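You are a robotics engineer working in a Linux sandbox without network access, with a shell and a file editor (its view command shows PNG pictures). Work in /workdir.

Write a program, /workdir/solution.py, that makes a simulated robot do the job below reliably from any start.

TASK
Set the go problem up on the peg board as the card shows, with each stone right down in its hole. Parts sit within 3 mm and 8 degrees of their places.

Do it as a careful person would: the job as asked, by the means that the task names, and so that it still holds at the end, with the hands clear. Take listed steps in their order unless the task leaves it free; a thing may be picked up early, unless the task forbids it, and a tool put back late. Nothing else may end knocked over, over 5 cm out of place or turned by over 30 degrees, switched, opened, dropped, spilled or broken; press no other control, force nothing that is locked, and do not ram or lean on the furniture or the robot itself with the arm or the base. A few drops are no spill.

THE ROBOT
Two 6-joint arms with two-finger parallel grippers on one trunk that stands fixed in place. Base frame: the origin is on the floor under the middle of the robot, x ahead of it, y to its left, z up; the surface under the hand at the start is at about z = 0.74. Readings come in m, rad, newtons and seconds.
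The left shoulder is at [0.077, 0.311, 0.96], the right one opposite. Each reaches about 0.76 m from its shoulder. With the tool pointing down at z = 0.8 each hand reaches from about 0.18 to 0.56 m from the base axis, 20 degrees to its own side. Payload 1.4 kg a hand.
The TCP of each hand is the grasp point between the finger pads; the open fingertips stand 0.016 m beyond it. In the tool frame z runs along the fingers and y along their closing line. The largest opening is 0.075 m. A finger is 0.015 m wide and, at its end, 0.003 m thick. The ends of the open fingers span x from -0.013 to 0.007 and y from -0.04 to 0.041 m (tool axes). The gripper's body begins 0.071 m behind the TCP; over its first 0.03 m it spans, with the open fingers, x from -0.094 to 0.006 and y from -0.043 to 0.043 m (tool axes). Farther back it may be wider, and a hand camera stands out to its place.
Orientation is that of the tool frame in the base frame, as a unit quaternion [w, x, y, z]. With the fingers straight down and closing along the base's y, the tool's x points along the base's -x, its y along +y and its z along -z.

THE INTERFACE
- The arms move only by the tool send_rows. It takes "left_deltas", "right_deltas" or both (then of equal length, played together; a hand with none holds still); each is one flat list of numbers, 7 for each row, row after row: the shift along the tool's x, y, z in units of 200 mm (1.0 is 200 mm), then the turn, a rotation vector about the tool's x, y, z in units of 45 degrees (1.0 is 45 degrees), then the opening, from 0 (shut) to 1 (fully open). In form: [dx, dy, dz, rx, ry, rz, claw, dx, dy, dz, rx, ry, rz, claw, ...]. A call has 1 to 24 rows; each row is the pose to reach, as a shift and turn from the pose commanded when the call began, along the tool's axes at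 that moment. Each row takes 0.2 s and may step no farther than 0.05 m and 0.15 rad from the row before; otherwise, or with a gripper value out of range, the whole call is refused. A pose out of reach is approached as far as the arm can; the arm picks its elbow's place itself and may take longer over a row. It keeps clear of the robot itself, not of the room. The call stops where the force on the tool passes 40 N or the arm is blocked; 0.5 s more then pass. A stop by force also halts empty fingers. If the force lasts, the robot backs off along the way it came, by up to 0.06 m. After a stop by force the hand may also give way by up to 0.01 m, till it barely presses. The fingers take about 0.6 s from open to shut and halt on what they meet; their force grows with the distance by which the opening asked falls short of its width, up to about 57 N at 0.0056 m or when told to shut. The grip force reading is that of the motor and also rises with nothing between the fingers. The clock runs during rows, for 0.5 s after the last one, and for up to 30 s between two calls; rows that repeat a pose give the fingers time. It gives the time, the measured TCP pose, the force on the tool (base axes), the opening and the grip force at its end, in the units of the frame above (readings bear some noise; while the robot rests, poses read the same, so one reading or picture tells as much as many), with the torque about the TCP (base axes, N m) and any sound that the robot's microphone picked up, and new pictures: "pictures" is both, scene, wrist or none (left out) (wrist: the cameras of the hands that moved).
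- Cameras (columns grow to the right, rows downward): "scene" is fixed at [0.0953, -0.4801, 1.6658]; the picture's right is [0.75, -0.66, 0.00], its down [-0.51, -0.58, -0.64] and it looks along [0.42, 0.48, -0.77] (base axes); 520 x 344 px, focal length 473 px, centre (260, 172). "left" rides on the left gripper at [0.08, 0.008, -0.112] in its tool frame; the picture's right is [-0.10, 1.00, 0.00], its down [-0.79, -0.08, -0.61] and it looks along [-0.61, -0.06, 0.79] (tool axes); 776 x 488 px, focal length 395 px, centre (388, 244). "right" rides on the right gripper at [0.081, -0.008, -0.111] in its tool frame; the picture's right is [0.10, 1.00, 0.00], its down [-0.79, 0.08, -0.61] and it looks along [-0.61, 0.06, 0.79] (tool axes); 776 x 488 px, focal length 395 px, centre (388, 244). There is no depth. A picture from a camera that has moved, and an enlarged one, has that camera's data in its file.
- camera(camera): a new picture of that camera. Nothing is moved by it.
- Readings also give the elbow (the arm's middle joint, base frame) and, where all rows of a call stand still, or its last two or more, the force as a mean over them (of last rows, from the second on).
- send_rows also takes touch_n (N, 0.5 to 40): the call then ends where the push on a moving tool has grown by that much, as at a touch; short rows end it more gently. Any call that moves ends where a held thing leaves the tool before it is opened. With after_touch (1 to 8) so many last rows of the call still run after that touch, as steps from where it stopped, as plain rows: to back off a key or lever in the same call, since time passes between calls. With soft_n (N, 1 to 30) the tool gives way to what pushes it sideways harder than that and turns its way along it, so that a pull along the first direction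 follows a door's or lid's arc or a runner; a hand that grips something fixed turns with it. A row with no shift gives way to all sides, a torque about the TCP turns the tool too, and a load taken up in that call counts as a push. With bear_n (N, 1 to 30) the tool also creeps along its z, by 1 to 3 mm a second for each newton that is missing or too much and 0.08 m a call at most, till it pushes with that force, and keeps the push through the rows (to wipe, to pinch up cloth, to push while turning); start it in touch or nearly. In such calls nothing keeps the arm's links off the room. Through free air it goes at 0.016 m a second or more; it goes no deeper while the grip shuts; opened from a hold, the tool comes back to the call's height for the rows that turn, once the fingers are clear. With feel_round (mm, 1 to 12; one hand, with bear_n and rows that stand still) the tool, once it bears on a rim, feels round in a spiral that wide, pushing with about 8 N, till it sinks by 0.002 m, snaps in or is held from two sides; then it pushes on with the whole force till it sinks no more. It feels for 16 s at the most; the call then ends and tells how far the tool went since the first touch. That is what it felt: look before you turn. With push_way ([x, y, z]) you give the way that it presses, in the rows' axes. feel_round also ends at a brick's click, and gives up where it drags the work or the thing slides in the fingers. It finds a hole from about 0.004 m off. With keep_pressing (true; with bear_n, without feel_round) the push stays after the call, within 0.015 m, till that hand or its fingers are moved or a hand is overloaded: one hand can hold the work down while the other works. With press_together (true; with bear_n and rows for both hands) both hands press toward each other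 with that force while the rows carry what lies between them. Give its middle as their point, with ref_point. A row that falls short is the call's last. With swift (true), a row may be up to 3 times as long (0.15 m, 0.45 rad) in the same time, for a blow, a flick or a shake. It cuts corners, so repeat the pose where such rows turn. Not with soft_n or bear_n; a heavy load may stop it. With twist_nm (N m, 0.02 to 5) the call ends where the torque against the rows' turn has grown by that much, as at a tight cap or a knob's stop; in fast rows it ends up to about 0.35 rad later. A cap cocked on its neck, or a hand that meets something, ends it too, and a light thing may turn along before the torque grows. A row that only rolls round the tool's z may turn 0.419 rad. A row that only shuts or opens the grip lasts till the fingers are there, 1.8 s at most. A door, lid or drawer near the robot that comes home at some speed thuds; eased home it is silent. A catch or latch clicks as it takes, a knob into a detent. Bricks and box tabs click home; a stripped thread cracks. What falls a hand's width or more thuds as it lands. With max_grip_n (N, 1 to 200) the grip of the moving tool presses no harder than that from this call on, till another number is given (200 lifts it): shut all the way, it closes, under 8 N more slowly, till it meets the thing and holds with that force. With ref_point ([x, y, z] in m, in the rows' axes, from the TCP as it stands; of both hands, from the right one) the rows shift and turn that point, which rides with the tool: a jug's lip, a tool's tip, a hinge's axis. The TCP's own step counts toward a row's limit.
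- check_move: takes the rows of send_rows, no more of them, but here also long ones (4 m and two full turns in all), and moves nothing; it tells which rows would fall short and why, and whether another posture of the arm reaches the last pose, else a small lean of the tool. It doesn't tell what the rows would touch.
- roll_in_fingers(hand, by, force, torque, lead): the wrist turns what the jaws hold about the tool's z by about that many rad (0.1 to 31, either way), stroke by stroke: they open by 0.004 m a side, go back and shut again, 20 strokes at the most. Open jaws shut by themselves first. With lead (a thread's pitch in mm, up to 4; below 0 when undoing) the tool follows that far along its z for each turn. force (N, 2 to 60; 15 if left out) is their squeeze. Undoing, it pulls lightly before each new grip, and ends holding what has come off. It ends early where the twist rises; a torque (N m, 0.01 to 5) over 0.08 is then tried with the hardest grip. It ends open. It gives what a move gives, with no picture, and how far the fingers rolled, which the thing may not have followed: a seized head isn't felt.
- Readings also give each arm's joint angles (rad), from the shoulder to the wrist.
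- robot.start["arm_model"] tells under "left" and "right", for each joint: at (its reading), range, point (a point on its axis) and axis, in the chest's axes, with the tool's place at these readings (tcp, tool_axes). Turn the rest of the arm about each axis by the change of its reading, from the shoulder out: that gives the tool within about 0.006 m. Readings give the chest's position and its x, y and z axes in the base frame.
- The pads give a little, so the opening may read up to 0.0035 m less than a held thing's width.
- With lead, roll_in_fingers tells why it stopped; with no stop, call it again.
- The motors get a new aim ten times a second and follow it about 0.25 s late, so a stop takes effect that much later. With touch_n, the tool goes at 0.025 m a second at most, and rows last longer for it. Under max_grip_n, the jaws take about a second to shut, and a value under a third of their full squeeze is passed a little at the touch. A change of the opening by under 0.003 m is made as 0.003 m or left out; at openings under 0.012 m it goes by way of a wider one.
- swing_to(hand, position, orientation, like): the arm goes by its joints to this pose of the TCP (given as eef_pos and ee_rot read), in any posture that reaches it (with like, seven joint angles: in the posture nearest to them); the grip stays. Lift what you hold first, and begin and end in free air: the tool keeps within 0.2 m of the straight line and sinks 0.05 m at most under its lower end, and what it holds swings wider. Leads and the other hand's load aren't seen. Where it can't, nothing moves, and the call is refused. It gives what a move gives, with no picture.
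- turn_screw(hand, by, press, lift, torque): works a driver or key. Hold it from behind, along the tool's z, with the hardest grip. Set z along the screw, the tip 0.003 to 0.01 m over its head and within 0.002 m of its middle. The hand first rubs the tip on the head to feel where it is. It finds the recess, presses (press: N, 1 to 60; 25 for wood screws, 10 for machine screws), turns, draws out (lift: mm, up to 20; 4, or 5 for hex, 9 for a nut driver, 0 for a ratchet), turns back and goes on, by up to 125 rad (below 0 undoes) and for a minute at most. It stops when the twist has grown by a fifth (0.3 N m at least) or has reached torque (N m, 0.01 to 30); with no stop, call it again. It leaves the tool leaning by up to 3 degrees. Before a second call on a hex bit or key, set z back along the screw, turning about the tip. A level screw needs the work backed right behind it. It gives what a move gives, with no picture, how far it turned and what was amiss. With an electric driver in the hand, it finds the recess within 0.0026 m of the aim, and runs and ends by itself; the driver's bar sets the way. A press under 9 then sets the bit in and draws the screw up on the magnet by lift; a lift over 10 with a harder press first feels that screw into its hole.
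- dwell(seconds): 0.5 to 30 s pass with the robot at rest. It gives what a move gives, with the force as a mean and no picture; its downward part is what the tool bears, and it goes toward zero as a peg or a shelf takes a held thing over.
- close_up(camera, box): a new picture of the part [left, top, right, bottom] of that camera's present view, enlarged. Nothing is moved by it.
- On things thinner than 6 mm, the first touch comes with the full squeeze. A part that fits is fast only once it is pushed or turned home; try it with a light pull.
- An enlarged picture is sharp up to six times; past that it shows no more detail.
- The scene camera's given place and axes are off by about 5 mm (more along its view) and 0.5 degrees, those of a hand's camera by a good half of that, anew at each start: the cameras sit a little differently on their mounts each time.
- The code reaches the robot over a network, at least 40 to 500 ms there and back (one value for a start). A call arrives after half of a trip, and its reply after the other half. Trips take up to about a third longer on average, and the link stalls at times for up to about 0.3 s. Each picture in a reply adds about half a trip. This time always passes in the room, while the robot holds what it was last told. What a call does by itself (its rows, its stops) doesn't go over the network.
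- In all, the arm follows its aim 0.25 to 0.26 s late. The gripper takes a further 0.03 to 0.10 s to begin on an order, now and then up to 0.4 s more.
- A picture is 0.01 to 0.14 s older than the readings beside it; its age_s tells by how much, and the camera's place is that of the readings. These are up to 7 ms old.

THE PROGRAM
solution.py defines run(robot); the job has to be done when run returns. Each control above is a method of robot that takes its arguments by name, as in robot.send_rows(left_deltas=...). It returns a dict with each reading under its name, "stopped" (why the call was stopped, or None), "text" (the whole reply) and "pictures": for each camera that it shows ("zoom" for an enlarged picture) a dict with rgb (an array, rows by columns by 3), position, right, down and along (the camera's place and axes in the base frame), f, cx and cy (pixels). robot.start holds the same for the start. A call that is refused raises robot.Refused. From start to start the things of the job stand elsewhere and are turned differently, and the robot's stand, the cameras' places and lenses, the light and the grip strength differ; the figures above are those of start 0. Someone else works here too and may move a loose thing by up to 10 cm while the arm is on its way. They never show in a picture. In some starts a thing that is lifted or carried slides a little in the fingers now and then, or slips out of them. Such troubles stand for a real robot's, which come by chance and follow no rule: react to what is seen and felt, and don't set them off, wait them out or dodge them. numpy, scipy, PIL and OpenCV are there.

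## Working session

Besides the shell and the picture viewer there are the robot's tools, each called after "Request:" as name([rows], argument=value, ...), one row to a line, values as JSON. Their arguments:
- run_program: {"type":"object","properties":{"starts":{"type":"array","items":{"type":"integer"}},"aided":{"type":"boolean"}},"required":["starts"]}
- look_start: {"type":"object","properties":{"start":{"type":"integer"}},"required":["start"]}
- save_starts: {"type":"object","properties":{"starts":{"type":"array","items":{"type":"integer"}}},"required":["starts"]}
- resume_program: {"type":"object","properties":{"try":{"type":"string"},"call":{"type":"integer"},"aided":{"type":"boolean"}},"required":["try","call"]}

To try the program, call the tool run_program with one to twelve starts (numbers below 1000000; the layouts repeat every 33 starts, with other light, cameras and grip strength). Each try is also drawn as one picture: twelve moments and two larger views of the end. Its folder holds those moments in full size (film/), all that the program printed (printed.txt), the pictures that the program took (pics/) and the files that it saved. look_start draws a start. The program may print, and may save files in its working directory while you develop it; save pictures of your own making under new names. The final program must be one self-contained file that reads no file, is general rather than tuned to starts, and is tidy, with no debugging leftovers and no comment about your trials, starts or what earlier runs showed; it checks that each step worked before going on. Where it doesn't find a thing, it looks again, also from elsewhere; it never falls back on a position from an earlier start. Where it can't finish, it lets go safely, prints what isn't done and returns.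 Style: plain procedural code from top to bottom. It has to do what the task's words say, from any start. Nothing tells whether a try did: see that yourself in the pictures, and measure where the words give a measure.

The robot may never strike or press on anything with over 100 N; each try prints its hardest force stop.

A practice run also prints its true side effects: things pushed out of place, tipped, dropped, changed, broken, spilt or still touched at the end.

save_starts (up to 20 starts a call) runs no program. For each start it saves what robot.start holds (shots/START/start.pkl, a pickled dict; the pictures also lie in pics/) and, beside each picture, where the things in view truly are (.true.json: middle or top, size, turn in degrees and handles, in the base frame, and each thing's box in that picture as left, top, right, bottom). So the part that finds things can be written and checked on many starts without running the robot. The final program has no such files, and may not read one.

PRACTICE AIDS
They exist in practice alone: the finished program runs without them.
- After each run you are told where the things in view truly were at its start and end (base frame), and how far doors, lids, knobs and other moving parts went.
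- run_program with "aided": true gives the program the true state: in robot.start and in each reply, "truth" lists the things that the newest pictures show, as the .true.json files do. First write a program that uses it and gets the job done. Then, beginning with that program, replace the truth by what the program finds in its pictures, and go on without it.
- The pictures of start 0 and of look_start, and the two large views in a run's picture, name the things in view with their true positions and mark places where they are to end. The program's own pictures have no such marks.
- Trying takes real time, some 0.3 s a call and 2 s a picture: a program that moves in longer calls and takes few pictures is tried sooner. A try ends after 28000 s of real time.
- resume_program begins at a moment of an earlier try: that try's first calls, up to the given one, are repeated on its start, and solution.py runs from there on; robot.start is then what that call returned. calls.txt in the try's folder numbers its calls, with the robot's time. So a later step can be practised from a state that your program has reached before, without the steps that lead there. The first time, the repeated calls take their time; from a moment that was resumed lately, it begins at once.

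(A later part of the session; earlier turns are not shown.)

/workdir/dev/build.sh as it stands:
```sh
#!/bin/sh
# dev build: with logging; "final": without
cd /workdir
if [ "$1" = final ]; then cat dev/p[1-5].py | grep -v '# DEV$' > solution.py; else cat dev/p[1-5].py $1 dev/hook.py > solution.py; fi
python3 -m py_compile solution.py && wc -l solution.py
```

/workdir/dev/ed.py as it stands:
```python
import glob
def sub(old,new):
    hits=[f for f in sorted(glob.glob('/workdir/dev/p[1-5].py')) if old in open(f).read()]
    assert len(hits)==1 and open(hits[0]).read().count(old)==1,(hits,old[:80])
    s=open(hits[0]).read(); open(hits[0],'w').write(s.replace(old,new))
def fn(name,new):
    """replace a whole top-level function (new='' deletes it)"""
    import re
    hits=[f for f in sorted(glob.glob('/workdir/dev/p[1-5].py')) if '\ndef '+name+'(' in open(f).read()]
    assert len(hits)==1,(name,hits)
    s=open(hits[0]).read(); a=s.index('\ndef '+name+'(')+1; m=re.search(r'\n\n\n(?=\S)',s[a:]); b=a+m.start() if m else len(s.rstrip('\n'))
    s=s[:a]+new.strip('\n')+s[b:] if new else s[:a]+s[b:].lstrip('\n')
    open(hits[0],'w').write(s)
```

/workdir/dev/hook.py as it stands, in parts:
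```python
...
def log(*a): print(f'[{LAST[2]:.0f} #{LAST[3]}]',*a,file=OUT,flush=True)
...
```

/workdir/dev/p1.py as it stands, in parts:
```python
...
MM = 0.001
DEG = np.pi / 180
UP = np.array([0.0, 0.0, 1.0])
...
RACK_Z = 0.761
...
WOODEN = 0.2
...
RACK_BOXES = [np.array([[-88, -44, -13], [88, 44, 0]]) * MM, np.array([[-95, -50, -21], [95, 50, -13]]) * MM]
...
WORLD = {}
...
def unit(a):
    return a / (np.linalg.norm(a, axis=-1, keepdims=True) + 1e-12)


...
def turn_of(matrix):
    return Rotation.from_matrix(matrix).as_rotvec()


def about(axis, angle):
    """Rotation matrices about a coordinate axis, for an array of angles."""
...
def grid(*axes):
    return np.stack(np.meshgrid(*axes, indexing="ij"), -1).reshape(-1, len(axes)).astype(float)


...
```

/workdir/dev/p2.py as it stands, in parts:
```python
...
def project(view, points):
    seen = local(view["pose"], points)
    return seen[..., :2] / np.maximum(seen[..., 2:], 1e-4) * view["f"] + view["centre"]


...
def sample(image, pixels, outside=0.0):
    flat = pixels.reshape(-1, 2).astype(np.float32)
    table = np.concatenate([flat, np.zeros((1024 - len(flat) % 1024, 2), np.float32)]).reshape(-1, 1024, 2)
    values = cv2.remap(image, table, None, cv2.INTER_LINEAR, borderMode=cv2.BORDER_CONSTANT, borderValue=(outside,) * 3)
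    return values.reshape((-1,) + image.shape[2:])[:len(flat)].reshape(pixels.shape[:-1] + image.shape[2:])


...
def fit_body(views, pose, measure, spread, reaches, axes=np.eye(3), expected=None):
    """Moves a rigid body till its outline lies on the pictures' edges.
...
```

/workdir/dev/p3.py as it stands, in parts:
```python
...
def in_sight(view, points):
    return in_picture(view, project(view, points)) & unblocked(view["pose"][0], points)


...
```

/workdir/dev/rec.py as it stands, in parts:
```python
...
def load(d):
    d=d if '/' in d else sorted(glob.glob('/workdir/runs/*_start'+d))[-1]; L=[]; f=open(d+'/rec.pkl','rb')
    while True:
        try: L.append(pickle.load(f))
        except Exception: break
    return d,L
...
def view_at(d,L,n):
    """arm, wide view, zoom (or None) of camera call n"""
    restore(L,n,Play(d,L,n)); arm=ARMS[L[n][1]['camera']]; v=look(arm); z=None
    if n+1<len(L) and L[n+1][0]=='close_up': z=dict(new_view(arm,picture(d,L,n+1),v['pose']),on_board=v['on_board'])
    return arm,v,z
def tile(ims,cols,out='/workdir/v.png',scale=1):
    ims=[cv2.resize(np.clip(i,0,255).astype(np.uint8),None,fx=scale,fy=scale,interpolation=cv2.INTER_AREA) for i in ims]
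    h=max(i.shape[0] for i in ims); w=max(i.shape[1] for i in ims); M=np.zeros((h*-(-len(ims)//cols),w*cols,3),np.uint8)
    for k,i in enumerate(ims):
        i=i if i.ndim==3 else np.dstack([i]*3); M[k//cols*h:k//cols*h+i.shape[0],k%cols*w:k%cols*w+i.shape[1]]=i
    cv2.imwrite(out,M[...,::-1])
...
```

Request:
run_program(starts=[232,233,234,235,237,238,239,241,242,244])

```text
start 232: the program ran to its end; ended at 1118 s after 585 calls; force stops 0; side effects: none; picture: runs/022_start232/film.png
truly, at the start (base frame, m): go board middle [0.522, 0.033, 0.75], turned -95.0 degrees; black go stone middle [0.433, 0.319, 0.752], turned -149.0 degrees; black go stone middle [0.469, 0.246, 0.762], turned 95.0 degrees; black go stone middle [0.509, 0.293, 0.762], turned 95.0 degrees; black go stone middle [0.513, 0.249, 0.762], turned 95.0 degrees; black go stone middle [0.553, 0.297, 0.762], turned 95.0 degrees; black go stone middle [0.557, 0.253, 0.762], turned 95.0 degrees; white go stone middle [0.457, -0.195, 0.762], turned 95.0 degrees; white go stone middle [0.461, -0.239, 0.762], turned 95.0 degrees; white go stone middle [0.501, -0.192, 0.762], turned 95.0 degrees; white go stone middle [0.505, -0.235, 0.762], turned 95.0 degrees; white go stone middle [0.545, -0.188, 0.762], turned 95.0 degrees; white go stone middle [0.549, -0.232, 0.762], turned 95.0 degrees; white go stone middle [0.589, -0.184, 0.762], turned 95.0 degrees; white stone rack middle [0.525, -0.212, 0.75], turned -85.0 degrees; black stone rack middle [0.533, 0.273, 0.75], turned -85.0 degrees
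truly, at the end (base frame, m): go board middle [0.522, 0.033, 0.75], turned -95.0 degrees; black go stone middle [0.44, 0.131, 0.761], turned 154.0 degrees; black go stone middle [0.5, 0.126, 0.761], turned 42.0 degrees; black go stone middle [0.403, 0.044, 0.761], turned 6.0 degrees; black go stone middle [0.468, 0.098, 0.761], turned 161.0 degrees; black go stone middle [0.432, 0.041, 0.761], turned 79.0 degrees; black go stone middle [0.465, 0.069, 0.761], turned 20.0 degrees; white go stone middle [0.56, 0.12, 0.761], turned 86.0 degrees; white go stone middle [0.492, 0.036, 0.761], turned 58.0 degrees; white go stone middle [0.497, 0.096, 0.761], turned 72.0 degrees; white go stone middle [0.429, 0.012, 0.761], turned 97.0 degrees; white go stone middle [0.527, 0.093, 0.761], turned 133.0 degrees; white go stone middle [0.457, -0.021, 0.761], turned 140.0 degrees; white go stone middle [0.462, 0.039, 0.761], turned 116.0 degrees; black stone rack middle [0.533, 0.274, 0.75], turned -85.0 degrees; white stone rack middle [0.524, -0.211, 0.75], turned -85.0 degrees
the problem is set up

start 233: the program ran to its end; ended at 2547 s after 1214 calls; force stops 0; side effects: none; picture: runs/022_start233/film.png
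truly, at the start (base frame, m): go board middle [0.565, -0.051, 0.75], turned -92.0 degrees; black go stone middle [0.487, 0.202, 0.762], turned 88.0 degrees; black go stone middle [0.485, 0.158, 0.762], turned 88.0 degrees; black go stone middle [0.531, 0.2, 0.762], turned 88.0 degrees; black go stone middle [0.529, 0.156, 0.762], turned 88.0 degrees; black go stone middle [0.575, 0.199, 0.762], turned 88.0 degrees; black go stone middle [0.573, 0.155, 0.762], turned 88.0 degrees; white go stone middle [0.494, -0.322, 0.762], turned 107.0 degrees; white go stone middle [0.507, -0.364, 0.762], turned 107.0 degrees; white go stone middle [0.536, -0.309, 0.762], turned 107.0 degrees; white go stone middle [0.549, -0.351, 0.762], turned 107.0 degrees; white go stone middle [0.574, -0.219, 0.752], turned 145.0 degrees; white go stone middle [0.591, -0.338, 0.762], turned 107.0 degrees; white go stone middle [0.621, -0.283, 0.762], turned 107.0 degrees; black stone rack middle [0.552, 0.178, 0.75], turned -92.0 degrees; white stone rack middle [0.564, -0.324, 0.75], turned -73.0 degrees
truly, at the end (base frame, m): go board middle [0.565, -0.051, 0.75], turned -92.0 degrees; black go stone middle [0.507, -0.019, 0.761], turned 64.0 degrees; black go stone middle [0.479, 0.042, 0.761], turned -41.0 degrees; black go stone middle [0.531, 0.201, 0.762], turned 88.0 degrees; black go stone middle [0.446, -0.047, 0.761], turned -34.0 degrees; black go stone middle [0.539, 0.04, 0.761], turned 114.0 degrees; black go stone middle [0.508, 0.011, 0.761], turned 119.0 degrees; white go stone middle [0.505, -0.049, 0.761], turned -168.0 degrees; white go stone middle [0.503, -0.109, 0.761], turned -154.0 degrees; white go stone middle [0.568, 0.009, 0.761], turned 135.0 degrees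; white go stone middle [0.474, -0.078, 0.761], turned 68.0 degrees; white go stone middle [0.599, 0.037, 0.761], turned -111.0 degrees; white go stone middle [0.536, -0.05, 0.761], turned 129.0 degrees; white go stone middle [0.538, 0.01, 0.761], turned 142.0 degrees; white stone rack middle [0.564, -0.323, 0.75], turned -73.0 degrees
the fingers met something on their way to a stone
not done: E2

start 234: the program ran to its end; ended at 903 s after 548 calls; force stops 0; side effects: none; picture: runs/022_start234/film.png
truly, at the start (base frame, m): go board middle [0.492, -0.024, 0.75], turned -82.0 degrees; black go stone middle [0.434, 0.276, 0.752], turned 177.0 degrees; black go stone middle [0.455, 0.2, 0.762], turned 97.0 degrees; black go stone middle [0.493, 0.249, 0.762], turned 97.0 degrees; black go stone middle [0.499, 0.206, 0.762], turned 97.0 degrees; black go stone middle [0.537, 0.255, 0.762], turned 97.0 degrees; black go stone middle [0.543, 0.211, 0.762], turned 97.0 degrees; white go stone middle [0.456, -0.238, 0.762], turned 90.0 degrees; white go stone middle [0.456, -0.282, 0.762], turned 90.0 degrees; white go stone middle [0.5, -0.238, 0.762], turned 90.0 degrees; white go stone middle [0.5, -0.282, 0.762], turned 90.0 degrees; white go stone middle [0.544, -0.238, 0.762], turned 90.0 degrees; white go stone middle [0.544, -0.282, 0.762], turned 90.0 degrees; white go stone middle [0.588, -0.238, 0.762], turned 90.0 degrees; black stone rack middle [0.518, 0.23, 0.75], turned -83.0 degrees; white stone rack middle [0.522, -0.26, 0.75], turned -90.0 degrees
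truly, at the end (base frame, m): go board middle [0.492, -0.024, 0.75], turned -82.0 degrees; black go stone middle [0.39, 0.052, 0.761], turned -83.0 degrees; black go stone middle [0.449, 0.061, 0.761], turned 59.0 degrees; black go stone middle [0.374, -0.042, 0.761], turned 158.0 degrees; black go stone middle [0.425, 0.026, 0.761], turned -179.0 degrees; black go stone middle [0.404, -0.037, 0.761], turned 112.0 degrees; black go stone middle [0.429, -0.003, 0.761], turned 151.0 degrees; white go stone middle [0.509, 0.07, 0.761], turned 85.0 degrees; white go stone middle [0.463, -0.028, 0.761], turned -134.0 degrees; white go stone middle [0.454, 0.031, 0.761], turned 151.0 degrees; white go stone middle [0.408, -0.067, 0.761], turned 79.0 degrees; white go stone middle [0.483, 0.036, 0.761], turned 136.0 degrees; white go stone middle [0.442, -0.092, 0.761], turned 99.0 degrees; white go stone middle [0.433, -0.032, 0.761], turned 76.0 degrees; white stone rack middle [0.522, -0.259, 0.75], turned -90.0 degrees; black stone rack middle [0.518, 0.231, 0.75], turned -83.0 degrees
the problem is set up

start 235: the program ran to its end; ended at 966 s after 562 calls; force stops 0; side effects: none; picture: runs/022_start235/film.png
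truly, at the start (base frame, m): go board middle [0.525, -0.079, 0.75], turned -88.0 degrees; black go stone middle [0.489, 0.225, 0.752], turned 147.0 degrees; black go stone middle [0.511, 0.149, 0.762], turned 96.0 degrees; black go stone middle [0.551, 0.198, 0.762], turned 96.0 degrees; black go stone middle [0.555, 0.154, 0.762], turned 96.0 degrees; black go stone middle [0.594, 0.202, 0.762], turned 96.0 degrees; black go stone middle [0.577, 0.119, 0.752], turned -163.0 degrees; white go stone middle [0.502, -0.301, 0.762], turned 96.0 degrees; white go stone middle [0.506, -0.345, 0.762], turned 96.0 degrees; white go stone middle [0.545, -0.296, 0.762], turned 96.0 degrees; white go stone middle [0.55, -0.34, 0.762], turned 96.0 degrees; white go stone middle [0.589, -0.292, 0.762], turned 96.0 degrees; white go stone middle [0.594, -0.335, 0.762], turned 96.0 degrees; white go stone middle [0.633, -0.287, 0.762], turned 96.0 degrees; white stone rack middle [0.57, -0.316, 0.75], turned -84.0 degrees
truly, at the end (base frame, m): go board middle [0.525, -0.079, 0.75], turned -88.0 degrees; black go stone middle [0.433, 0.008, 0.761], turned -119.0 degrees; black go stone middle [0.464, -0.02, 0.761], turned 98.0 degrees; black go stone middle [0.405, -0.082, 0.761], turned 38.0 degrees; black go stone middle [0.464, -0.051, 0.761], turned 99.0 degrees; black go stone middle [0.435, -0.081, 0.761], turned 102.0 degrees; black go stone middle [0.493, 0.011, 0.761], turned -88.0 degrees; white go stone middle [0.552, 0.012, 0.761], turned -141.0 degrees; white go stone middle [0.495, -0.08, 0.761], turned 122.0 degrees; white go stone middle [0.493, -0.019, 0.761], turned -111.0 degrees; white go stone middle [0.436, -0.112, 0.761], turned 77.0 degrees;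 white go stone middle [0.523, -0.019, 0.761], turned 153.0 degrees; white go stone middle [0.467, -0.141, 0.761], turned 76.0 degrees; white go stone middle [0.465, -0.08, 0.761], turned 106.0 degrees; white stone rack middle [0.569, -0.315, 0.75], turned -84.0 degrees
the problem is set up

start 237: the program ran to its end; ended at 1062 s after 643 calls; force stops 0; side effects: none; picture: runs/022_start237/film.png
truly, at the start (base frame, m): go board middle [0.522, -0.008, 0.75], turned -92.0 degrees; black go stone middle [0.461, 0.248, 0.762], turned 86.0 degrees; black go stone middle [0.458, 0.204, 0.762], turned 86.0 degrees; black go stone middle [0.505, 0.245, 0.762], turned 86.0 degrees; black go stone middle [0.502, 0.202, 0.762], turned 86.0 degrees; black go stone middle [0.549, 0.243, 0.762], turned 86.0 degrees; black go stone middle [0.546, 0.199, 0.762], turned 86.0 degrees; white go stone middle [0.456, -0.228, 0.762], turned 93.0 degrees; white go stone middle [0.468, -0.304, 0.752], turned -112.0 degrees; white go stone middle [0.5, -0.226, 0.762], turned 93.0 degrees; white go stone middle [0.502, -0.27, 0.762], turned 93.0 degrees; white go stone middle [0.544, -0.224, 0.762], turned 93.0 degrees; white go stone middle [0.556, -0.323, 0.752], turned 180.0 degrees; white go stone middle [0.588, -0.222, 0.762], turned 93.0 degrees; black stone rack middle [0.525, 0.222, 0.75], turned -94.0 degrees; white stone rack middle [0.523, -0.247, 0.75], turned -87.0 degrees
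truly, at the end (base frame, m): go board middle [0.522, -0.008, 0.75], turned -92.0 degrees; black go stone middle [0.463, 0.024, 0.761], turned 119.0 degrees; black go stone middle [0.495, 0.083, 0.761], turned 173.0 degrees; black go stone middle [0.402, -0.004, 0.761], turned 150.0 degrees; black go stone middle [0.435, 0.085, 0.761], turned 158.0 degrees; black go stone middle [0.432, -0.005, 0.761], turned -75.0 degrees; black go stone middle [0.464, 0.054, 0.761], turned 30.0 degrees; white go stone middle [0.524, 0.052, 0.761], turned 119.0 degrees; white go stone middle [0.555, 0.081, 0.761], turned -137.0 degrees; white go stone middle [0.462, -0.006, 0.761], turned 128.0 degrees; white go stone middle [0.46, -0.066, 0.761], turned 127.0 degrees; white go stone middle [0.492, -0.007, 0.761], turned 111.0 degrees; white go stone middle [0.494, 0.053, 0.761], turned -158.0 degrees; white go stone middle [0.431, -0.035, 0.761], turned 172.0 degrees; white stone rack middle [0.523, -0.246, 0.75], turned -87.0 degrees; black stone rack middle [0.526, 0.222, 0.75], turned -94.0 degrees
the problem is set up

start 238: the program ran to its end; ended at 1157 s after 569 calls; force stops 0; side effects: none; picture: runs/022_start238/film.png
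truly, at the start (base frame, m): go board middle [0.493, -0.067, 0.75], turned -92.0 degrees; black go stone middle [0.425, 0.187, 0.762], turned 91.0 degrees; black go stone middle [0.426, 0.143, 0.762], turned 91.0 degrees; black go stone middle [0.443, 0.221, 0.752], turned -30.0 degrees; black go stone middle [0.47, 0.144, 0.762], turned 91.0 degrees; black go stone middle [0.513, 0.189, 0.762], turned 91.0 degrees; black go stone middle [0.514, 0.145, 0.762], turned 91.0 degrees; white go stone middle [0.436, -0.298, 0.762], turned 98.0 degrees; white go stone middle [0.428, -0.429, 0.747], turned 90.0 degrees; white go stone middle [0.48, -0.292, 0.762], turned 98.0 degrees; white go stone middle [0.486, -0.335, 0.762], turned 98.0 degrees; white go stone middle [0.526, -0.245, 0.749], turned 14.0 degrees; white go stone middle [0.529, -0.33, 0.762], turned 98.0 degrees; white go stone middle [0.567, -0.28, 0.762], turned 98.0 degrees; white stone rack middle [0.505, -0.311, 0.75], turned -82.0 degrees; black stone rack middle [0.492, 0.166, 0.75], turned -89.0 degrees
truly, at the end (base frame, m): go board middle [0.493, -0.067, 0.75], turned -92.0 degrees; black go stone middle [0.373, -0.062, 0.761], turned 91.0 degrees; black go stone middle [0.435, -0.005, 0.761], turned 170.0 degrees; black go stone middle [0.406, 0.027, 0.761], turned 139.0 degrees; black go stone middle [0.466, 0.024, 0.761], turned 15.0 degrees; black go stone middle [0.403, -0.063, 0.761], turned 38.0 degrees; black go stone middle [0.434, -0.034, 0.761], turned 113.0 degrees; white go stone middle [0.495, -0.006, 0.761], turned 140.0 degrees; white go stone middle [0.465, -0.005, 0.761], turned 62.0 degrees; white go stone middle [0.433, -0.064, 0.761], turned -170.0 degrees; white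 go stone middle [0.401, -0.093, 0.761], turned -3.0 degrees; white go stone middle [0.526, 0.023, 0.761], turned -70.0 degrees; white go stone middle [0.43, -0.124, 0.761], turned 162.0 degrees; white go stone middle [0.463, -0.065, 0.761], turned 129.0 degrees; white stone rack middle [0.505, -0.309, 0.75], turned -82.0 degrees; black stone rack middle [0.492, 0.166, 0.75], turned -89.0 degrees
the problem is set up

start 239: the program ran to its end; ended at 1316 s after 628 calls; force stops 0; side effects: none; picture: runs/022_start239/film.png
truly, at the start (base frame, m): go board middle [0.547, -0.023, 0.75], turned -89.0 degrees; black go stone middle [0.433, 0.253, 0.762], turned 79.0 degrees; black go stone middle [0.425, 0.21, 0.762], turned 79.0 degrees; black go stone middle [0.483, 0.33, 0.747], turned -59.0 degrees; black go stone middle [0.468, 0.202, 0.762], turned 79.0 degrees; black go stone middle [0.52, 0.237, 0.762], turned 79.0 degrees; black go stone middle [0.512, 0.194, 0.762], turned 79.0 degrees; white go stone middle [0.456, -0.238, 0.762], turned 90.0 degrees; white go stone middle [0.434, -0.316, 0.752], turned -96.0 degrees; white go stone middle [0.494, -0.203, 0.751], turned -62.0 degrees; white go stone middle [0.5, -0.282, 0.762], turned 90.0 degrees; white go stone middle [0.544, -0.238, 0.762], turned 90.0 degrees; white go stone middle [0.544, -0.282, 0.762], turned 90.0 degrees; white go stone middle [0.588, -0.238, 0.762], turned 90.0 degrees; black stone rack middle [0.494, 0.22, 0.75], turned -101.0 degrees; white stone rack middle [0.522, -0.26, 0.75], turned -90.0 degrees
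truly, at the end (base frame, m): go board middle [0.547, -0.023, 0.75], turned -90.0 degrees; black go stone middle [0.457, -0.024, 0.761], turned -9.0 degrees; black go stone middle [0.487, 0.006, 0.761], turned 14.0 degrees; black go stone middle [0.456, 0.066, 0.761], turned 30.0 degrees; black go stone middle [0.487, 0.036, 0.761], turned 65.0 degrees; black go stone middle [0.427, -0.024, 0.761], turned 124.0 degrees; black go stone middle [0.517, 0.066, 0.761], turned 12.0 degrees; white go stone middle [0.546, 0.037, 0.761], turned 122.0 degrees; white go stone middle [0.517, 0.037, 0.761], turned -115.0 degrees; white go stone middle [0.577, 0.067, 0.761], turned 22.0 degrees; white go stone middle [0.457, -0.054, 0.761], turned -105.0 degrees; white go stone middle [0.487, -0.024, 0.761], turned 144.0 degrees; white go stone middle [0.488, -0.083, 0.761], turned 9.0 degrees; white go stone middle [0.517, -0.023, 0.761], turned 121.0 degrees; black stone rack middle [0.494, 0.22, 0.75], turned -100.0 degrees; white stone rack middle [0.523, -0.26, 0.75], turned -90.0 degrees
the problem is set up

start 241: the program ran to its end; ended at 1619 s after 757 calls; force stops 0; side effects: none; picture: runs/022_start241/film.png
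truly, at the start (base frame, m): go board middle [0.526, -0.022, 0.75], turned -89.0 degrees; black go stone middle [0.456, 0.242, 0.762], turned 90.0 degrees; black go stone middle [0.418, 0.168, 0.752], turned -165.0 degrees; black go stone middle [0.485, 0.276, 0.752], turned 8.0 degrees; black go stone middle [0.473, 0.161, 0.752], turned -155.0 degrees; black go stone middle [0.544, 0.242, 0.762], turned 90.0 degrees; black go stone middle [0.528, 0.163, 0.752], turned -101.0 degrees; white go stone middle [0.457, -0.235, 0.762], turned 89.0 degrees; white go stone middle [0.448, -0.336, 0.752], turned -106.0 degrees; white go stone middle [0.501, -0.235, 0.762], turned 89.0 degrees; white go stone middle [0.5, -0.279, 0.762], turned 89.0 degrees; white go stone middle [0.539, -0.192, 0.751], turned -118.0 degrees; white go stone middle [0.544, -0.28, 0.762], turned 89.0 degrees; white go stone middle [0.589, -0.237, 0.762], turned 89.0 degrees; black stone rack middle [0.522, 0.22, 0.75], turned -90.0 degrees; white stone rack middle [0.522, -0.258, 0.75], turned -91.0 degrees
truly, at the end (base frame, m): go board middle [0.526, -0.022, 0.75], turned -89.0 degrees; black go stone middle [0.406, -0.024, 0.761], turned -58.0 degrees; black go stone middle [0.434, 0.067, 0.761], turned 44.0 degrees; black go stone middle [0.465, 0.008, 0.761], turned -75.0 degrees; black go stone middle [0.495, 0.068, 0.761], turned -126.0 degrees; black go stone middle [0.436, -0.023, 0.761], turned 75.0 degrees; black go stone middle [0.465, 0.037, 0.761], turned -49.0 degrees; white go stone middle [0.525, 0.038, 0.761], turned 112.0 degrees; white go stone middle [0.495, 0.038, 0.761], turned -149.0 degrees; white go stone middle [0.465, -0.022, 0.761], turned 38.0 degrees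; white go stone middle [0.436, -0.053, 0.761], turned 43.0 degrees; white go stone middle [0.554, 0.069, 0.761], turned 76.0 degrees; white go stone middle [0.467, -0.082, 0.761], turned 109.0 degrees; white go stone middle [0.495, -0.022, 0.761], turned 135.0 degrees; white stone rack middle [0.522, -0.257, 0.75], turned -91.0 degrees; black stone rack middle [0.522, 0.22, 0.75], turned -90.0 degrees
the problem is set up

start 242: the program ran to its end; ended at 1453 s after 758 calls; force stops 0; side effects: none; picture: runs/022_start242/film.png
truly, at the start (base frame, m): go board middle [0.502, -0.014, 0.75], turned -91.0 degrees; black go stone middle [0.408, 0.225, 0.752], turned -117.0 degrees; black go stone middle [0.465, 0.201, 0.762], turned 93.0 degrees; black go stone middle [0.497, 0.3, 0.752], turned -15.0 degrees; black go stone middle [0.509, 0.204, 0.762], turned 93.0 degrees; black go stone middle [0.55, 0.25, 0.762], turned 93.0 degrees; black go stone middle [0.553, 0.206, 0.762], turned 93.0 degrees; white go stone middle [0.456, -0.238, 0.762], turned 90.0 degrees; white go stone middle [0.439, -0.314, 0.752], turned 139.0 degrees; white go stone middle [0.5, -0.238, 0.762], turned 90.0 degrees; white go stone middle [0.5, -0.282, 0.762], turned 90.0 degrees; white go stone middle [0.545, -0.197, 0.749], turned 21.0 degrees; white go stone middle [0.544, -0.282, 0.762], turned 90.0 degrees; white go stone middle [0.588, -0.238, 0.762], turned 90.0 degrees; white stone rack middle [0.522, -0.26, 0.75], turned -90.0 degrees; black stone rack middle [0.53, 0.227, 0.75], turned -87.0 degrees
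truly, at the end (base frame, m): go board middle [0.502, -0.014, 0.75], turned -91.0 degrees; black go stone middle [0.414, 0.077, 0.761], turned -46.0 degrees; black go stone middle [0.443, 0.047, 0.761], turned 111.0 degrees; black go stone middle [0.474, 0.077, 0.761], turned 89.0 degrees; black go stone middle [0.443, 0.017, 0.761], turned 53.0 degrees; black go stone middle [0.412, -0.012, 0.761], turned 136.0 degrees; black go stone middle [0.382, -0.012, 0.761], turned 15.0 degrees; white go stone middle [0.503, 0.046, 0.761], turned 106.0 degrees; white go stone middle [0.473, 0.047, 0.761], turned 117.0 degrees; white go stone middle [0.442, -0.013, 0.761], turned 81.0 degrees; white go stone middle [0.411, -0.042, 0.761], turned -128.0 degrees; white go stone middle [0.534, 0.075, 0.761], turned 44.0 degrees; white go stone middle [0.441, -0.073, 0.761], turned 30.0 degrees; white go stone middle [0.472, -0.013, 0.761], turned -129.0 degrees; white stone rack middle [0.524, -0.26, 0.75], turned -89.0 degrees; black stone rack middle [0.53, 0.227, 0.75], turned -87.0 degrees
the problem is set up

start 244: the program ran to its end; ended at 1088 s after 575 calls; force stops 0; side effects: none; picture: runs/022_start244/film.png
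truly, at the start (base frame, m): go board middle [0.521, -0.002, 0.75], turned -90.0 degrees; black go stone middle [0.505, 0.267, 0.762], turned 97.0 degrees; black go stone middle [0.511, 0.224, 0.762], turned 97.0 degrees; black go stone middle [0.549, 0.273, 0.762], turned 97.0 degrees; black go stone middle [0.554, 0.229, 0.762], turned 97.0 degrees; black go stone middle [0.593, 0.278, 0.762], turned 97.0 degrees; black go stone middle [0.598, 0.234, 0.762], turned 97.0 degrees; white go stone middle [0.447, -0.265, 0.762], turned 102.0 degrees; white go stone middle [0.456, -0.308, 0.762], turned 102.0 degrees; white go stone middle [0.49, -0.256, 0.762], turned 102.0 degrees; white go stone middle [0.499, -0.299, 0.762], turned 102.0 degrees; white go stone middle [0.505, -0.166, 0.752], turned -2.0 degrees; white go stone middle [0.542, -0.29, 0.762], turned 102.0 degrees; white go stone middle [0.576, -0.238, 0.762], turned 102.0 degrees; white stone rack middle [0.516, -0.273, 0.75], turned -78.0 degrees; black stone rack middle [0.574, 0.253, 0.75], turned -83.0 degrees
truly, at the end (base frame, m): go board middle [0.521, -0.002, 0.75], turned -90.0 degrees; black go stone middle [0.461, 0.058, 0.761], turned 102.0 degrees; black go stone middle [0.431, 0.088, 0.761], turned 59.0 degrees; black go stone middle [0.401, -0.002, 0.761], turned 165.0 degrees; black go stone middle [0.492, 0.088, 0.761], turned 22.0 degrees; black go stone middle [0.431, -0.002, 0.761], turned 29.0 degrees; black go stone middle [0.461, 0.028, 0.761], turned 38.0 degrees; white go stone middle [0.491, 0.058, 0.761], turned -169.0 degrees; white go stone middle [0.461, -0.062, 0.761], turned -102.0 degrees; white go stone middle [0.521, 0.058, 0.761], turned 155.0 degrees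; white go stone middle [0.491, -0.002, 0.761], turned 148.0 degrees; white go stone middle [0.551, 0.088, 0.761], turned 172.0 degrees; white go stone middle [0.431, -0.032, 0.761], turned -140.0 degrees; white go stone middle [0.461, -0.002, 0.761], turned 94.0 degrees; white stone rack middle [0.516, -0.271, 0.75], turned -78.0 degrees; black stone rack middle [0.574, 0.254, 0.75], turned -83.0 degrees
the problem is set up
```

```bash
cd /workdir; cp solution.py dev/final_022.py; sh dev/build.sh
```

```text
1834 solution.py
```

Request:
run_program(starts=[233])

```text
start 233: the program ran to its end; ended at 2406 s after 1122 calls; force stops 0; side effects: none; picture: runs/023_start233/film.png
truly, at the start (base frame, m): go board middle [0.565, -0.051, 0.75], turned -92.0 degrees; black go stone middle [0.487, 0.202, 0.762], turned 88.0 degrees; black go stone middle [0.485, 0.158, 0.762], turned 88.0 degrees; black go stone middle [0.531, 0.2, 0.762], turned 88.0 degrees; black go stone middle [0.529, 0.156, 0.762], turned 88.0 degrees; black go stone middle [0.575, 0.199, 0.762], turned 88.0 degrees; black go stone middle [0.573, 0.155, 0.762], turned 88.0 degrees; white go stone middle [0.494, -0.322, 0.762], turned 107.0 degrees; white go stone middle [0.507, -0.364, 0.762], turned 107.0 degrees; white go stone middle [0.536, -0.309, 0.762], turned 107.0 degrees; white go stone middle [0.549, -0.351, 0.762], turned 107.0 degrees; white go stone middle [0.574, -0.219, 0.752], turned 145.0 degrees; white go stone middle [0.591, -0.338, 0.762], turned 107.0 degrees; white go stone middle [0.621, -0.283, 0.762], turned 107.0 degrees; black stone rack middle [0.552, 0.178, 0.75], turned -92.0 degrees; white stone rack middle [0.564, -0.324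, 0.75], turned -73.0 degrees
truly, at the end (base frame, m): go board middle [0.565, -0.051, 0.75], turned -92.0 degrees; black go stone middle [0.507, -0.019, 0.761], turned -1.0 degrees; black go stone middle [0.508, 0.01, 0.761], turned 77.0 degrees; black go stone middle [0.479, 0.042, 0.761], turned 127.0 degrees; black go stone middle [0.53, 0.156, 0.762], turned 88.0 degrees; black go stone middle [0.539, 0.04, 0.761], turned 64.0 degrees; black go stone middle [0.574, 0.155, 0.762], turned 88.0 degrees; white go stone middle [0.506, -0.049, 0.761], turned 52.0 degrees; white go stone middle [0.503, -0.109, 0.761], turned 173.0 degrees; white go stone middle [0.568, 0.009, 0.761], turned 90.0 degrees; white go stone middle [0.474, -0.078, 0.761], turned 112.0 degrees; white go stone middle [0.599, 0.037, 0.761], turned -123.0 degrees; white go stone middle [0.535, -0.05, 0.761], turned 119.0 degrees; white go stone middle [0.538, 0.01, 0.761], turned 120.0 degrees; white stone rack middle [0.564, -0.322, 0.75], turned -73.0 degrees
a black stone is not where it was
not done: E1 E2
```

```bash
cd /workdir; grep -v 'hover\|sink\|shut gap\|\] held\|seat off' runs/023_start233/out.txt | cut -c1-260 | awk 'NR<14 || /TROUBLE|survey|stones|inspect/' | tail -75
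```

```text
[46 #22] left misfit 1.3 9 joint [ 0.    -0.413  0.967  0.654  3.532 -2.647] tips True [ 0.573 -0.034  0.76 ]
[91 #41] right misfit 1.4 8 joint [ 0.041 -0.349  0.986  0.121  0.577 -1.28 ] tips True [ 0.565 -0.047  0.76 ]
[97 #44] stones  racks 0
[106 #48] board off [-0.166 -0.225  0.418 -0.206 -0.262  0.504]
[282 #121] look_round 29
[282 #121] survey 0 racks [array([ 0.567, -0.318,  0.761])] known 6 open [array([0.582, 0.198]), array([0.49 , 0.206]), array([ 0.574, -0.216]), array([0.486, 0.164]), array([0.536, 0.202]), array([0.58 , 0.152]), array([0.536, 0.156])]
[307 #132] inspect [0.582 0.198 0.753] -> black [0.575 0.202 0.759] tilt 1 match 0.13 pics/165_zoom.png
[330 #143] inspect [0.49  0.206 0.753] -> black [0.489 0.207 0.76 ] tilt 0 match 0.29 pics/177_zoom.png
[360 #155] inspect [ 0.574 -0.216  0.753] -> white [ 0.574 -0.217  0.75 ] tilt 123 match 0.46 pics/191_zoom.png
[391 #169] inspect [0.486 0.164 0.753] -> black [0.485 0.163 0.762] tilt 7 match 0.16 pics/206_zoom.png
[414 #180] inspect [0.536 0.202 0.753] -> black [0.531 0.205 0.763] tilt 7 match 0.29 pics/218_zoom.png
[438 #192] inspect [0.58  0.152 0.753] -> black [0.576 0.159 0.762] tilt 0 match 0.29 pics/231_zoom.png
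[463 #204] inspect [0.536 0.156 0.753] -> black [0.529 0.161 0.762] tilt 0 match 0.31 pics/244_zoom.png
[463 #204] stones wR wR wR wR wR wR b0 w123 b7 b0 b0 racks 1
[469 #207] TROUBLE a black stone is not where it was
[469 #207] stones wR wR wR wR wR wR w123 b7 b0 b0 racks 1
[600 #265] survey 0 racks [array([0.552, 0.182, 0.761]), array([ 0.567, -0.318,  0.761])] known 12 open [array([0.488, 0.204])]
[624 #275] inspect [0.488 0.204 0.769] -> black [0.486 0.206 0.765] tilt 0 match 0.55 pics/321_zoom.png
[624 #275] stones wR wR wR wR wR wR w123 b7 b0 b0 bR bR bR racks 2
[677 #307] stones wR wR wR wR wR wR w123 b0 b0 bR bR bR bB2 racks 2
[740 #339] inspect [ 0.36 -0.16  0.75] -> white [ 0.359 -0.16   0.75 ] tilt 58 match 0.38 pics/388_zoom.png
[740 #339] stones wR wR wR wR wR wR b0 b0 bR bR bR bB2 w58 racks 2
[788 #365] stones wR wR wR wR wR wR b0 b0 bR bR bR bB2 wC1 racks 2
[832 #390] stones wR wR wR wR wR wR b0 b0 bR bR bR bB2 wB6 racks 2
[877 #417] stones wR wR wR wR wR wR b0 b0 bR bR bB2 wB6 bB4 racks 2
[915 #442] stones wR wR wR wR wR wR b0 b0 bR bB2 wB6 bB4 bC3 racks 2
[963 #469] stones wR wR wR wR wR b0 b0 bR bB2 wB6 bB4 bC3 wC4 racks 2
[1008 #497] stones wR wR wR wR b0 b0 bR bB2 wB6 bB4 bC3 wC4 wC5 racks 2
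[1051 #523] stones wR wR wR b0 b0 bR bB2 wB6 bB4 bC3 wC4 wC5 wE3 racks 2
[1088 #545] stones wR wR b0 b0 bR bB2 wB6 bB4 bC3 wC4 wC5 wE3 wE4 racks 2
[1129 #570] stones wR b0 b0 bR bB2 wB6 bB4 bC3 wC4 wC5 wE3 wE4 wF2 racks 2
[1167 #592] stones b0 b0 bR bB2 wB6 bB4 bC3 wC4 wC5 wE3 wE4 wF2 wG3 racks 2
[1211 #616] stones b0 b0 bB2 wB6 bB4 bC3 wC4 wC5 wE3 wE4 wF2 wG3 bD3 racks 2
[1379 #690] survey 0 racks [array([0.553, 0.182, 0.761]), array([ 0.568, -0.318,  0.761])] known 13 open []
[1379 #690] stones b0 b0 bB2 wB6 bB4 bC3 wC4 wC5 wE3 wE4 wF2 wG3 bD3 racks 2
[1652 #812] survey 1 racks [array([0.553, 0.182, 0.761]), array([ 0.567, -0.317,  0.761])] known 13 open [array([ 0.71, -0.14]), array([ 0.734, -0.132]), array([0.756, 0.058])]
[1680 #824] inspect [ 0.71  -0.14   0.768] -> black [ 0.726 -0.129  0.749] tilt 147 match 0.21 pics/888_zoom.png
[1680 #824] stones b0 b0 bB2 wB6 bB4 bC3 wC4 wC5 wE3 wE4 wF2 wG3 bD3 racks 2
[1998 #943] survey 2 racks [array([0.553, 0.183, 0.761]), array([ 0.567, -0.317,  0.761])] known 13 open [array([0.57 , 0.598]), array([0.596, 0.598]), array([ 0.71 , -0.142]), array([ 0.71 , -0.112]), array([ 0.732, -0.128]), array([ 0.73, -0.15]), array([ 0.
[2027 #955] inspect [ 0.71  -0.142  0.768] -> black [ 0.727 -0.128  0.749] tilt 147 match 0.21 pics/1023_zoom.png
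[2044 #964] inspect [ 0.71  -0.112  0.768] -> None [ 0.724 -0.107  0.75 ] tilt 147 match 0.19 pics/1032_zoom.png
[2073 #973] inspect [ 0.712 -0.082  0.768] -> None [ 0.724 -0.072  0.748] tilt 142 match 0.13 pics/1041_zoom.png
[2073 #973] stones b0 b0 bB2 wB6 bB4 bC3 wC4 wC5 wE3 wE4 wF2 wG3 bD3 racks 2
[2332 #1091] survey 3 racks [array([0.553, 0.182, 0.761]), array([ 0.568, -0.317,  0.761])] known 13 open [array([0.508, 0.616]), array([0.712, 0.104]), array([0.734, 0.128]), array([0.372, 0.61 ]), array([0.622, 0.12 ]), array([0.43, 0.6 ]), array([0.688, 0.1
[2358 #1102] inspect [ 0.71  -0.142  0.768] -> None [ 0.722 -0.128  0.75 ] tilt 147 match 0.19 pics/1173_zoom.png
[2375 #1111] inspect [ 0.712 -0.118  0.768] -> None [ 0.724 -0.108  0.75 ] tilt 146 match 0.16 pics/1182_zoom.png
[2393 #1120] inspect [ 0.71  -0.078  0.768] -> None [ 0.723 -0.069  0.747] tilt 142 match 0.19 pics/1191_zoom.png
[2393 #1120] stones b0 b0 bB2 wB6 bB4 bC3 wC4 wC5 wE3 wE4 wF2 wG3 bD3 racks 2
```

```bash
cd /workdir; cat > dev/e_rack.py <<'E'
exec(open('/workdir/dev/rec.py').read())
def survey_views(d,L,k=0):
    idx=[n for n in range(1,len(L)) if L[n][0]=='camera' and L[n][3] and 'look_round' in L[n][3][1]]
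    groups=np.split(idx,np.flatnonzero(np.diff(idx)>8)+1)
    return [view_at(d,L,int(n))[1] for n in groups[k]],len(groups)
def vote(views):
    WORLD["racks"] = []
    xs, ys = np.arange(0.18, 0.8, 2 * MM), np.arange(-0.6, 0.6, 2 * MM)
    places = grid(xs, ys, [RACK_Z]); votes = np.zeros(len(places))
    for view in views:
        steep = np.flatnonzero(unit(view["pose"][0] - places)[:, 2] > 0.5)
        seen = steep[in_sight(view, places[steep] - 3 * MM * UP)]
        votes[seen] += np.where(sample(view["wood"], project(view, places[seen])) > WOODEN, 1, -1)
    mask = cv2.morphologyEx((votes > 0).astype(np.uint8).reshape(len(xs), len(ys)), cv2.MORPH_OPEN, np.ones((3, 3)))
    count, labels = cv2.connectedComponents(mask)
    for label in range(1,count):
        patch = places[labels.ravel() == label, :2]; m,s,a=cv2.minAreaRect((patch / MM).astype(np.float32))
        if max(s)>60: print('   patch',np.round(m),np.round(s),'fill %.2f'%(4*len(patch)/max(s[0]*s[1],1)))
    return (128+votes.reshape(len(xs),-1)[::-1,::-1]*20),mask[::-1,::-1]*255
if __name__=='__main__':
    d,L=load(sys.argv[1]); views,_=survey_views(d,L,int(sys.argv[2])); tile(list(vote(views)),2,scale=1.1)
E
python3 dev/e_rack.py /workdir/runs/023_start233 0
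```

```text
   patch [584. 170.] [136. 264.] fill 0.60
   patch [ 559. -319.] [192. 106.] fill 0.82
   patch [751. -19.] [286.  34.] fill 1.03
```

View /workdir/v.png

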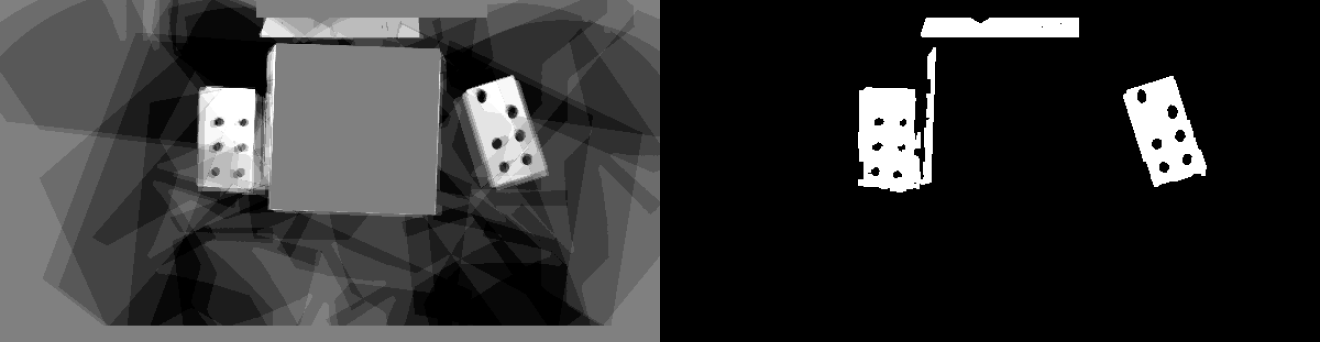

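```bash
cd /workdir; mkdir -p dev/old023; cp dev/p?.py dev/old023/; cat > /tmp/e6.py <<'E'
exec(open('/workdir/dev/ed.py').read())
fn('find_racks','''
def find_racks(views):
    """The poses of the racks that the views show: rectangles of wood with none round them."""
    WORLD["racks"] = []
    xs, ys = np.arange(0.18, 0.8, 2 * MM), np.arange(-0.6, 0.6, 2 * MM)
    places = grid(xs, ys, [RACK_Z])
    wooden, shown = np.zeros((2, len(places)), np.float32)
    for view in views:
        steep = np.flatnonzero(unit(view["pose"][0] - places)[:, 2] > 0.5)
        seen = steep[in_sight(view, places[steep] - 3 * MM * UP)]
        wooden[seen] += sample(view["wood"], project(view, places[seen])) > WOODEN
        shown[seen] += 1
    share = (wooden / np.maximum(shown, 1)).reshape(len(xs), len(ys))
    offsets, turns, scores = grid(range(-60, 61), range(-60, 61), [0]) * 2 * MM, about(2, np.arange(0, 180, 3) * DEG), []
    for R in turns:
        beyond = (np.abs(offsets @ R) - RACK_BOXES[0][1])[:, :2].max(1).reshape(121, 121)
        inside, around = beyond < 0, (beyond > 0) & (beyond < 20 * MM)
        scores.append(cv2.filter2D(share, -1, inside / inside.sum() - 0.5 * around / around.sum()))
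    best, racks = np.max(scores, axis=0), []
    log('rack peaks',np.sort(best[best == cv2.dilate(best, np.ones((81, 81)))])[::-1][:4])  # DEV
    for k in np.flatnonzero((best == cv2.dilate(best, np.ones((81, 81)))) & (best > 0.5)):
        pose = places[k], turns[np.argmax([score.flat[k] for score in scores])]
        near = [view for view in views if np.linalg.norm(view["pose"][0] - pose[0]) < 0.45]
        racks.append(fit_body(near, pose, rack_edges, [10 * MM, 10 * MM, 1e-6, 1e-6, 1e-6, 5 * DEG], (12, 8, 5, 4)))
    return racks
''')
E
python3 /tmp/e6.py; cat > dev/e_rack2.py <<'E'
src=open('/workdir/dev/e_rack.py').read().split("if __name__")[0]; exec(src)
import io,contextlib
for d in sys.argv[1:]:
    d,L=load(d); k=0
    while True:
        try: views,n=survey_views(d,L,k)
        except Exception as e: print(d,'skip',e); break
        last=max(i for i in range(1,len(L)) if L[i][0]=='camera' and L[i][3] and 'look_round' in L[i][3][1] and L[i][3][0][0]['surveys']==k+1)
        old=next((L[i][3][0][0]['racks'] for i in range(last+1,min(last+3,len(L))) if L[i][3]),[])
        buf=io.StringIO(); t=time.time()
        with contextlib.redirect_stdout(buf): racks=find_racks(views)
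        diff=[min([(round(np.linalg.norm(r[0]-o[0])/MM,1),round((turn_of(r[1]@o[1].T)[2]/DEG+90)%180-90,1)) for o in old] or [None]) for r in racks]
        print(d[-12:],k,buf.getvalue().strip()[11:],len(racks),len(old),[tuple(map(float,x)) for x in diff if x],flush=True)
        k+=1
        if k>=min(n,3): break
E
ls -d /workdir/runs/02[13]_* | xargs -n 6 -P 2 python3 dev/e_rack2.py 2>&1 | tail -40
```

```text
021_start198 0 [0.8   0.742 0.365 0.353] 2 2 [(0.0, -0.0), (0.0, -0.0)]
021_start220 0 [0.807 0.681 0.368 0.364] 2 2 [(0.0, 0.0), (0.0, -0.0)]
021_start198 1 [0.859 0.833 0.34  0.336] 2 2 [(0.0, -0.0), (0.0, 0.0)]
021_start220 1 [0.848 0.845 0.323 0.223] 2 2 [(8.6, 1.0), (0.0, -0.0)]
021_start203 0 [0.809 0.774 0.368 0.367] 2 2 [(0.0, 0.0), (0.0, -0.0)]
021_start225 0 [0.855 0.726 0.313 0.295] 2 2 [(0.0, 0.0), (0.0, 0.0)]
021_start203 1 [0.862 0.851 0.358 0.339] 2 2 [(0.0, -0.0), (0.1, -0.0)]
021_start225 1 [0.886 0.856 0.315 0.31 ] 2 2 [(0.0, 0.0), (0.0, -0.0)]
021_start207 0 [0.774 0.761 0.358 0.351] 2 2 [(0.0, -0.0), (0.0, 0.0)]
021_start229 0 [0.754 0.712 0.519 0.001] 3 2 [(0.0, -0.0), (0.0, -0.0), (284.7, -76.8)]
021_start207 1 [0.854 0.828 0.353 0.353] 2 2 [(0.1, 0.0), (0.0, -0.0)]
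021_start229 1 [0.827 0.817 0.533 0.533] 4 2 [(0.1, 0.0), (0.0, 0.0), (323.0, 76.9), (296.2, -74.8)]
021_start230 0 [0.788 0.767 0.335 0.324] 2 2 [(0.0, 0.0), (0.2, 0.0)]
021_start210 0 [0.815 0.762 0.342 0.328] 2 2 [(0.0, -0.0), (0.0, 0.0)]
021_start230 1 [0.857 0.832 0.363 0.357] 2 2 [(0.0, -0.0), (0.0, -0.0)]
021_start210 1 [0.865 0.826 0.351 0.35 ] 2 2 [(0.0, -0.0), (0.3, 0.0)]
023_start233 0 [0.746 0.725 0.391 0.391] 2 1 [(501.1, -19.6), (0.0, -0.0)]
021_start213 0 [0.802 0.773 0.372 0.   ] 2 2 [(0.0, -0.0), (0.0, 0.0)]
023_start233 1 [0.789 0.768 0.361 0.353] 2 2 [(0.0, 0.0), (0.0, -0.0)]
021_start213 1 [0.861 0.85  0.336 0.326] 2 2 [(0.0, -0.0), (0.0, -0.0)]
021_start217 0 [0.769 0.761 0.389 0.375] 2 2 [(0.4, -0.2), (0.0, 0.0)]
023_start233 2 [0.83  0.75  0.403 0.384] 2 2 [(9.5, 0.2), (0.1, 0.0)]
021_start217 1 [0.787 0.784 0.357 0.344] 2 2 [(0.0, 0.0), (0.0, 0.0)]
021_start217 2 [0.758 0.745 0.383 0.37 ] 2 2 [(0.0, -0.0), (0.0, -0.0)]
```

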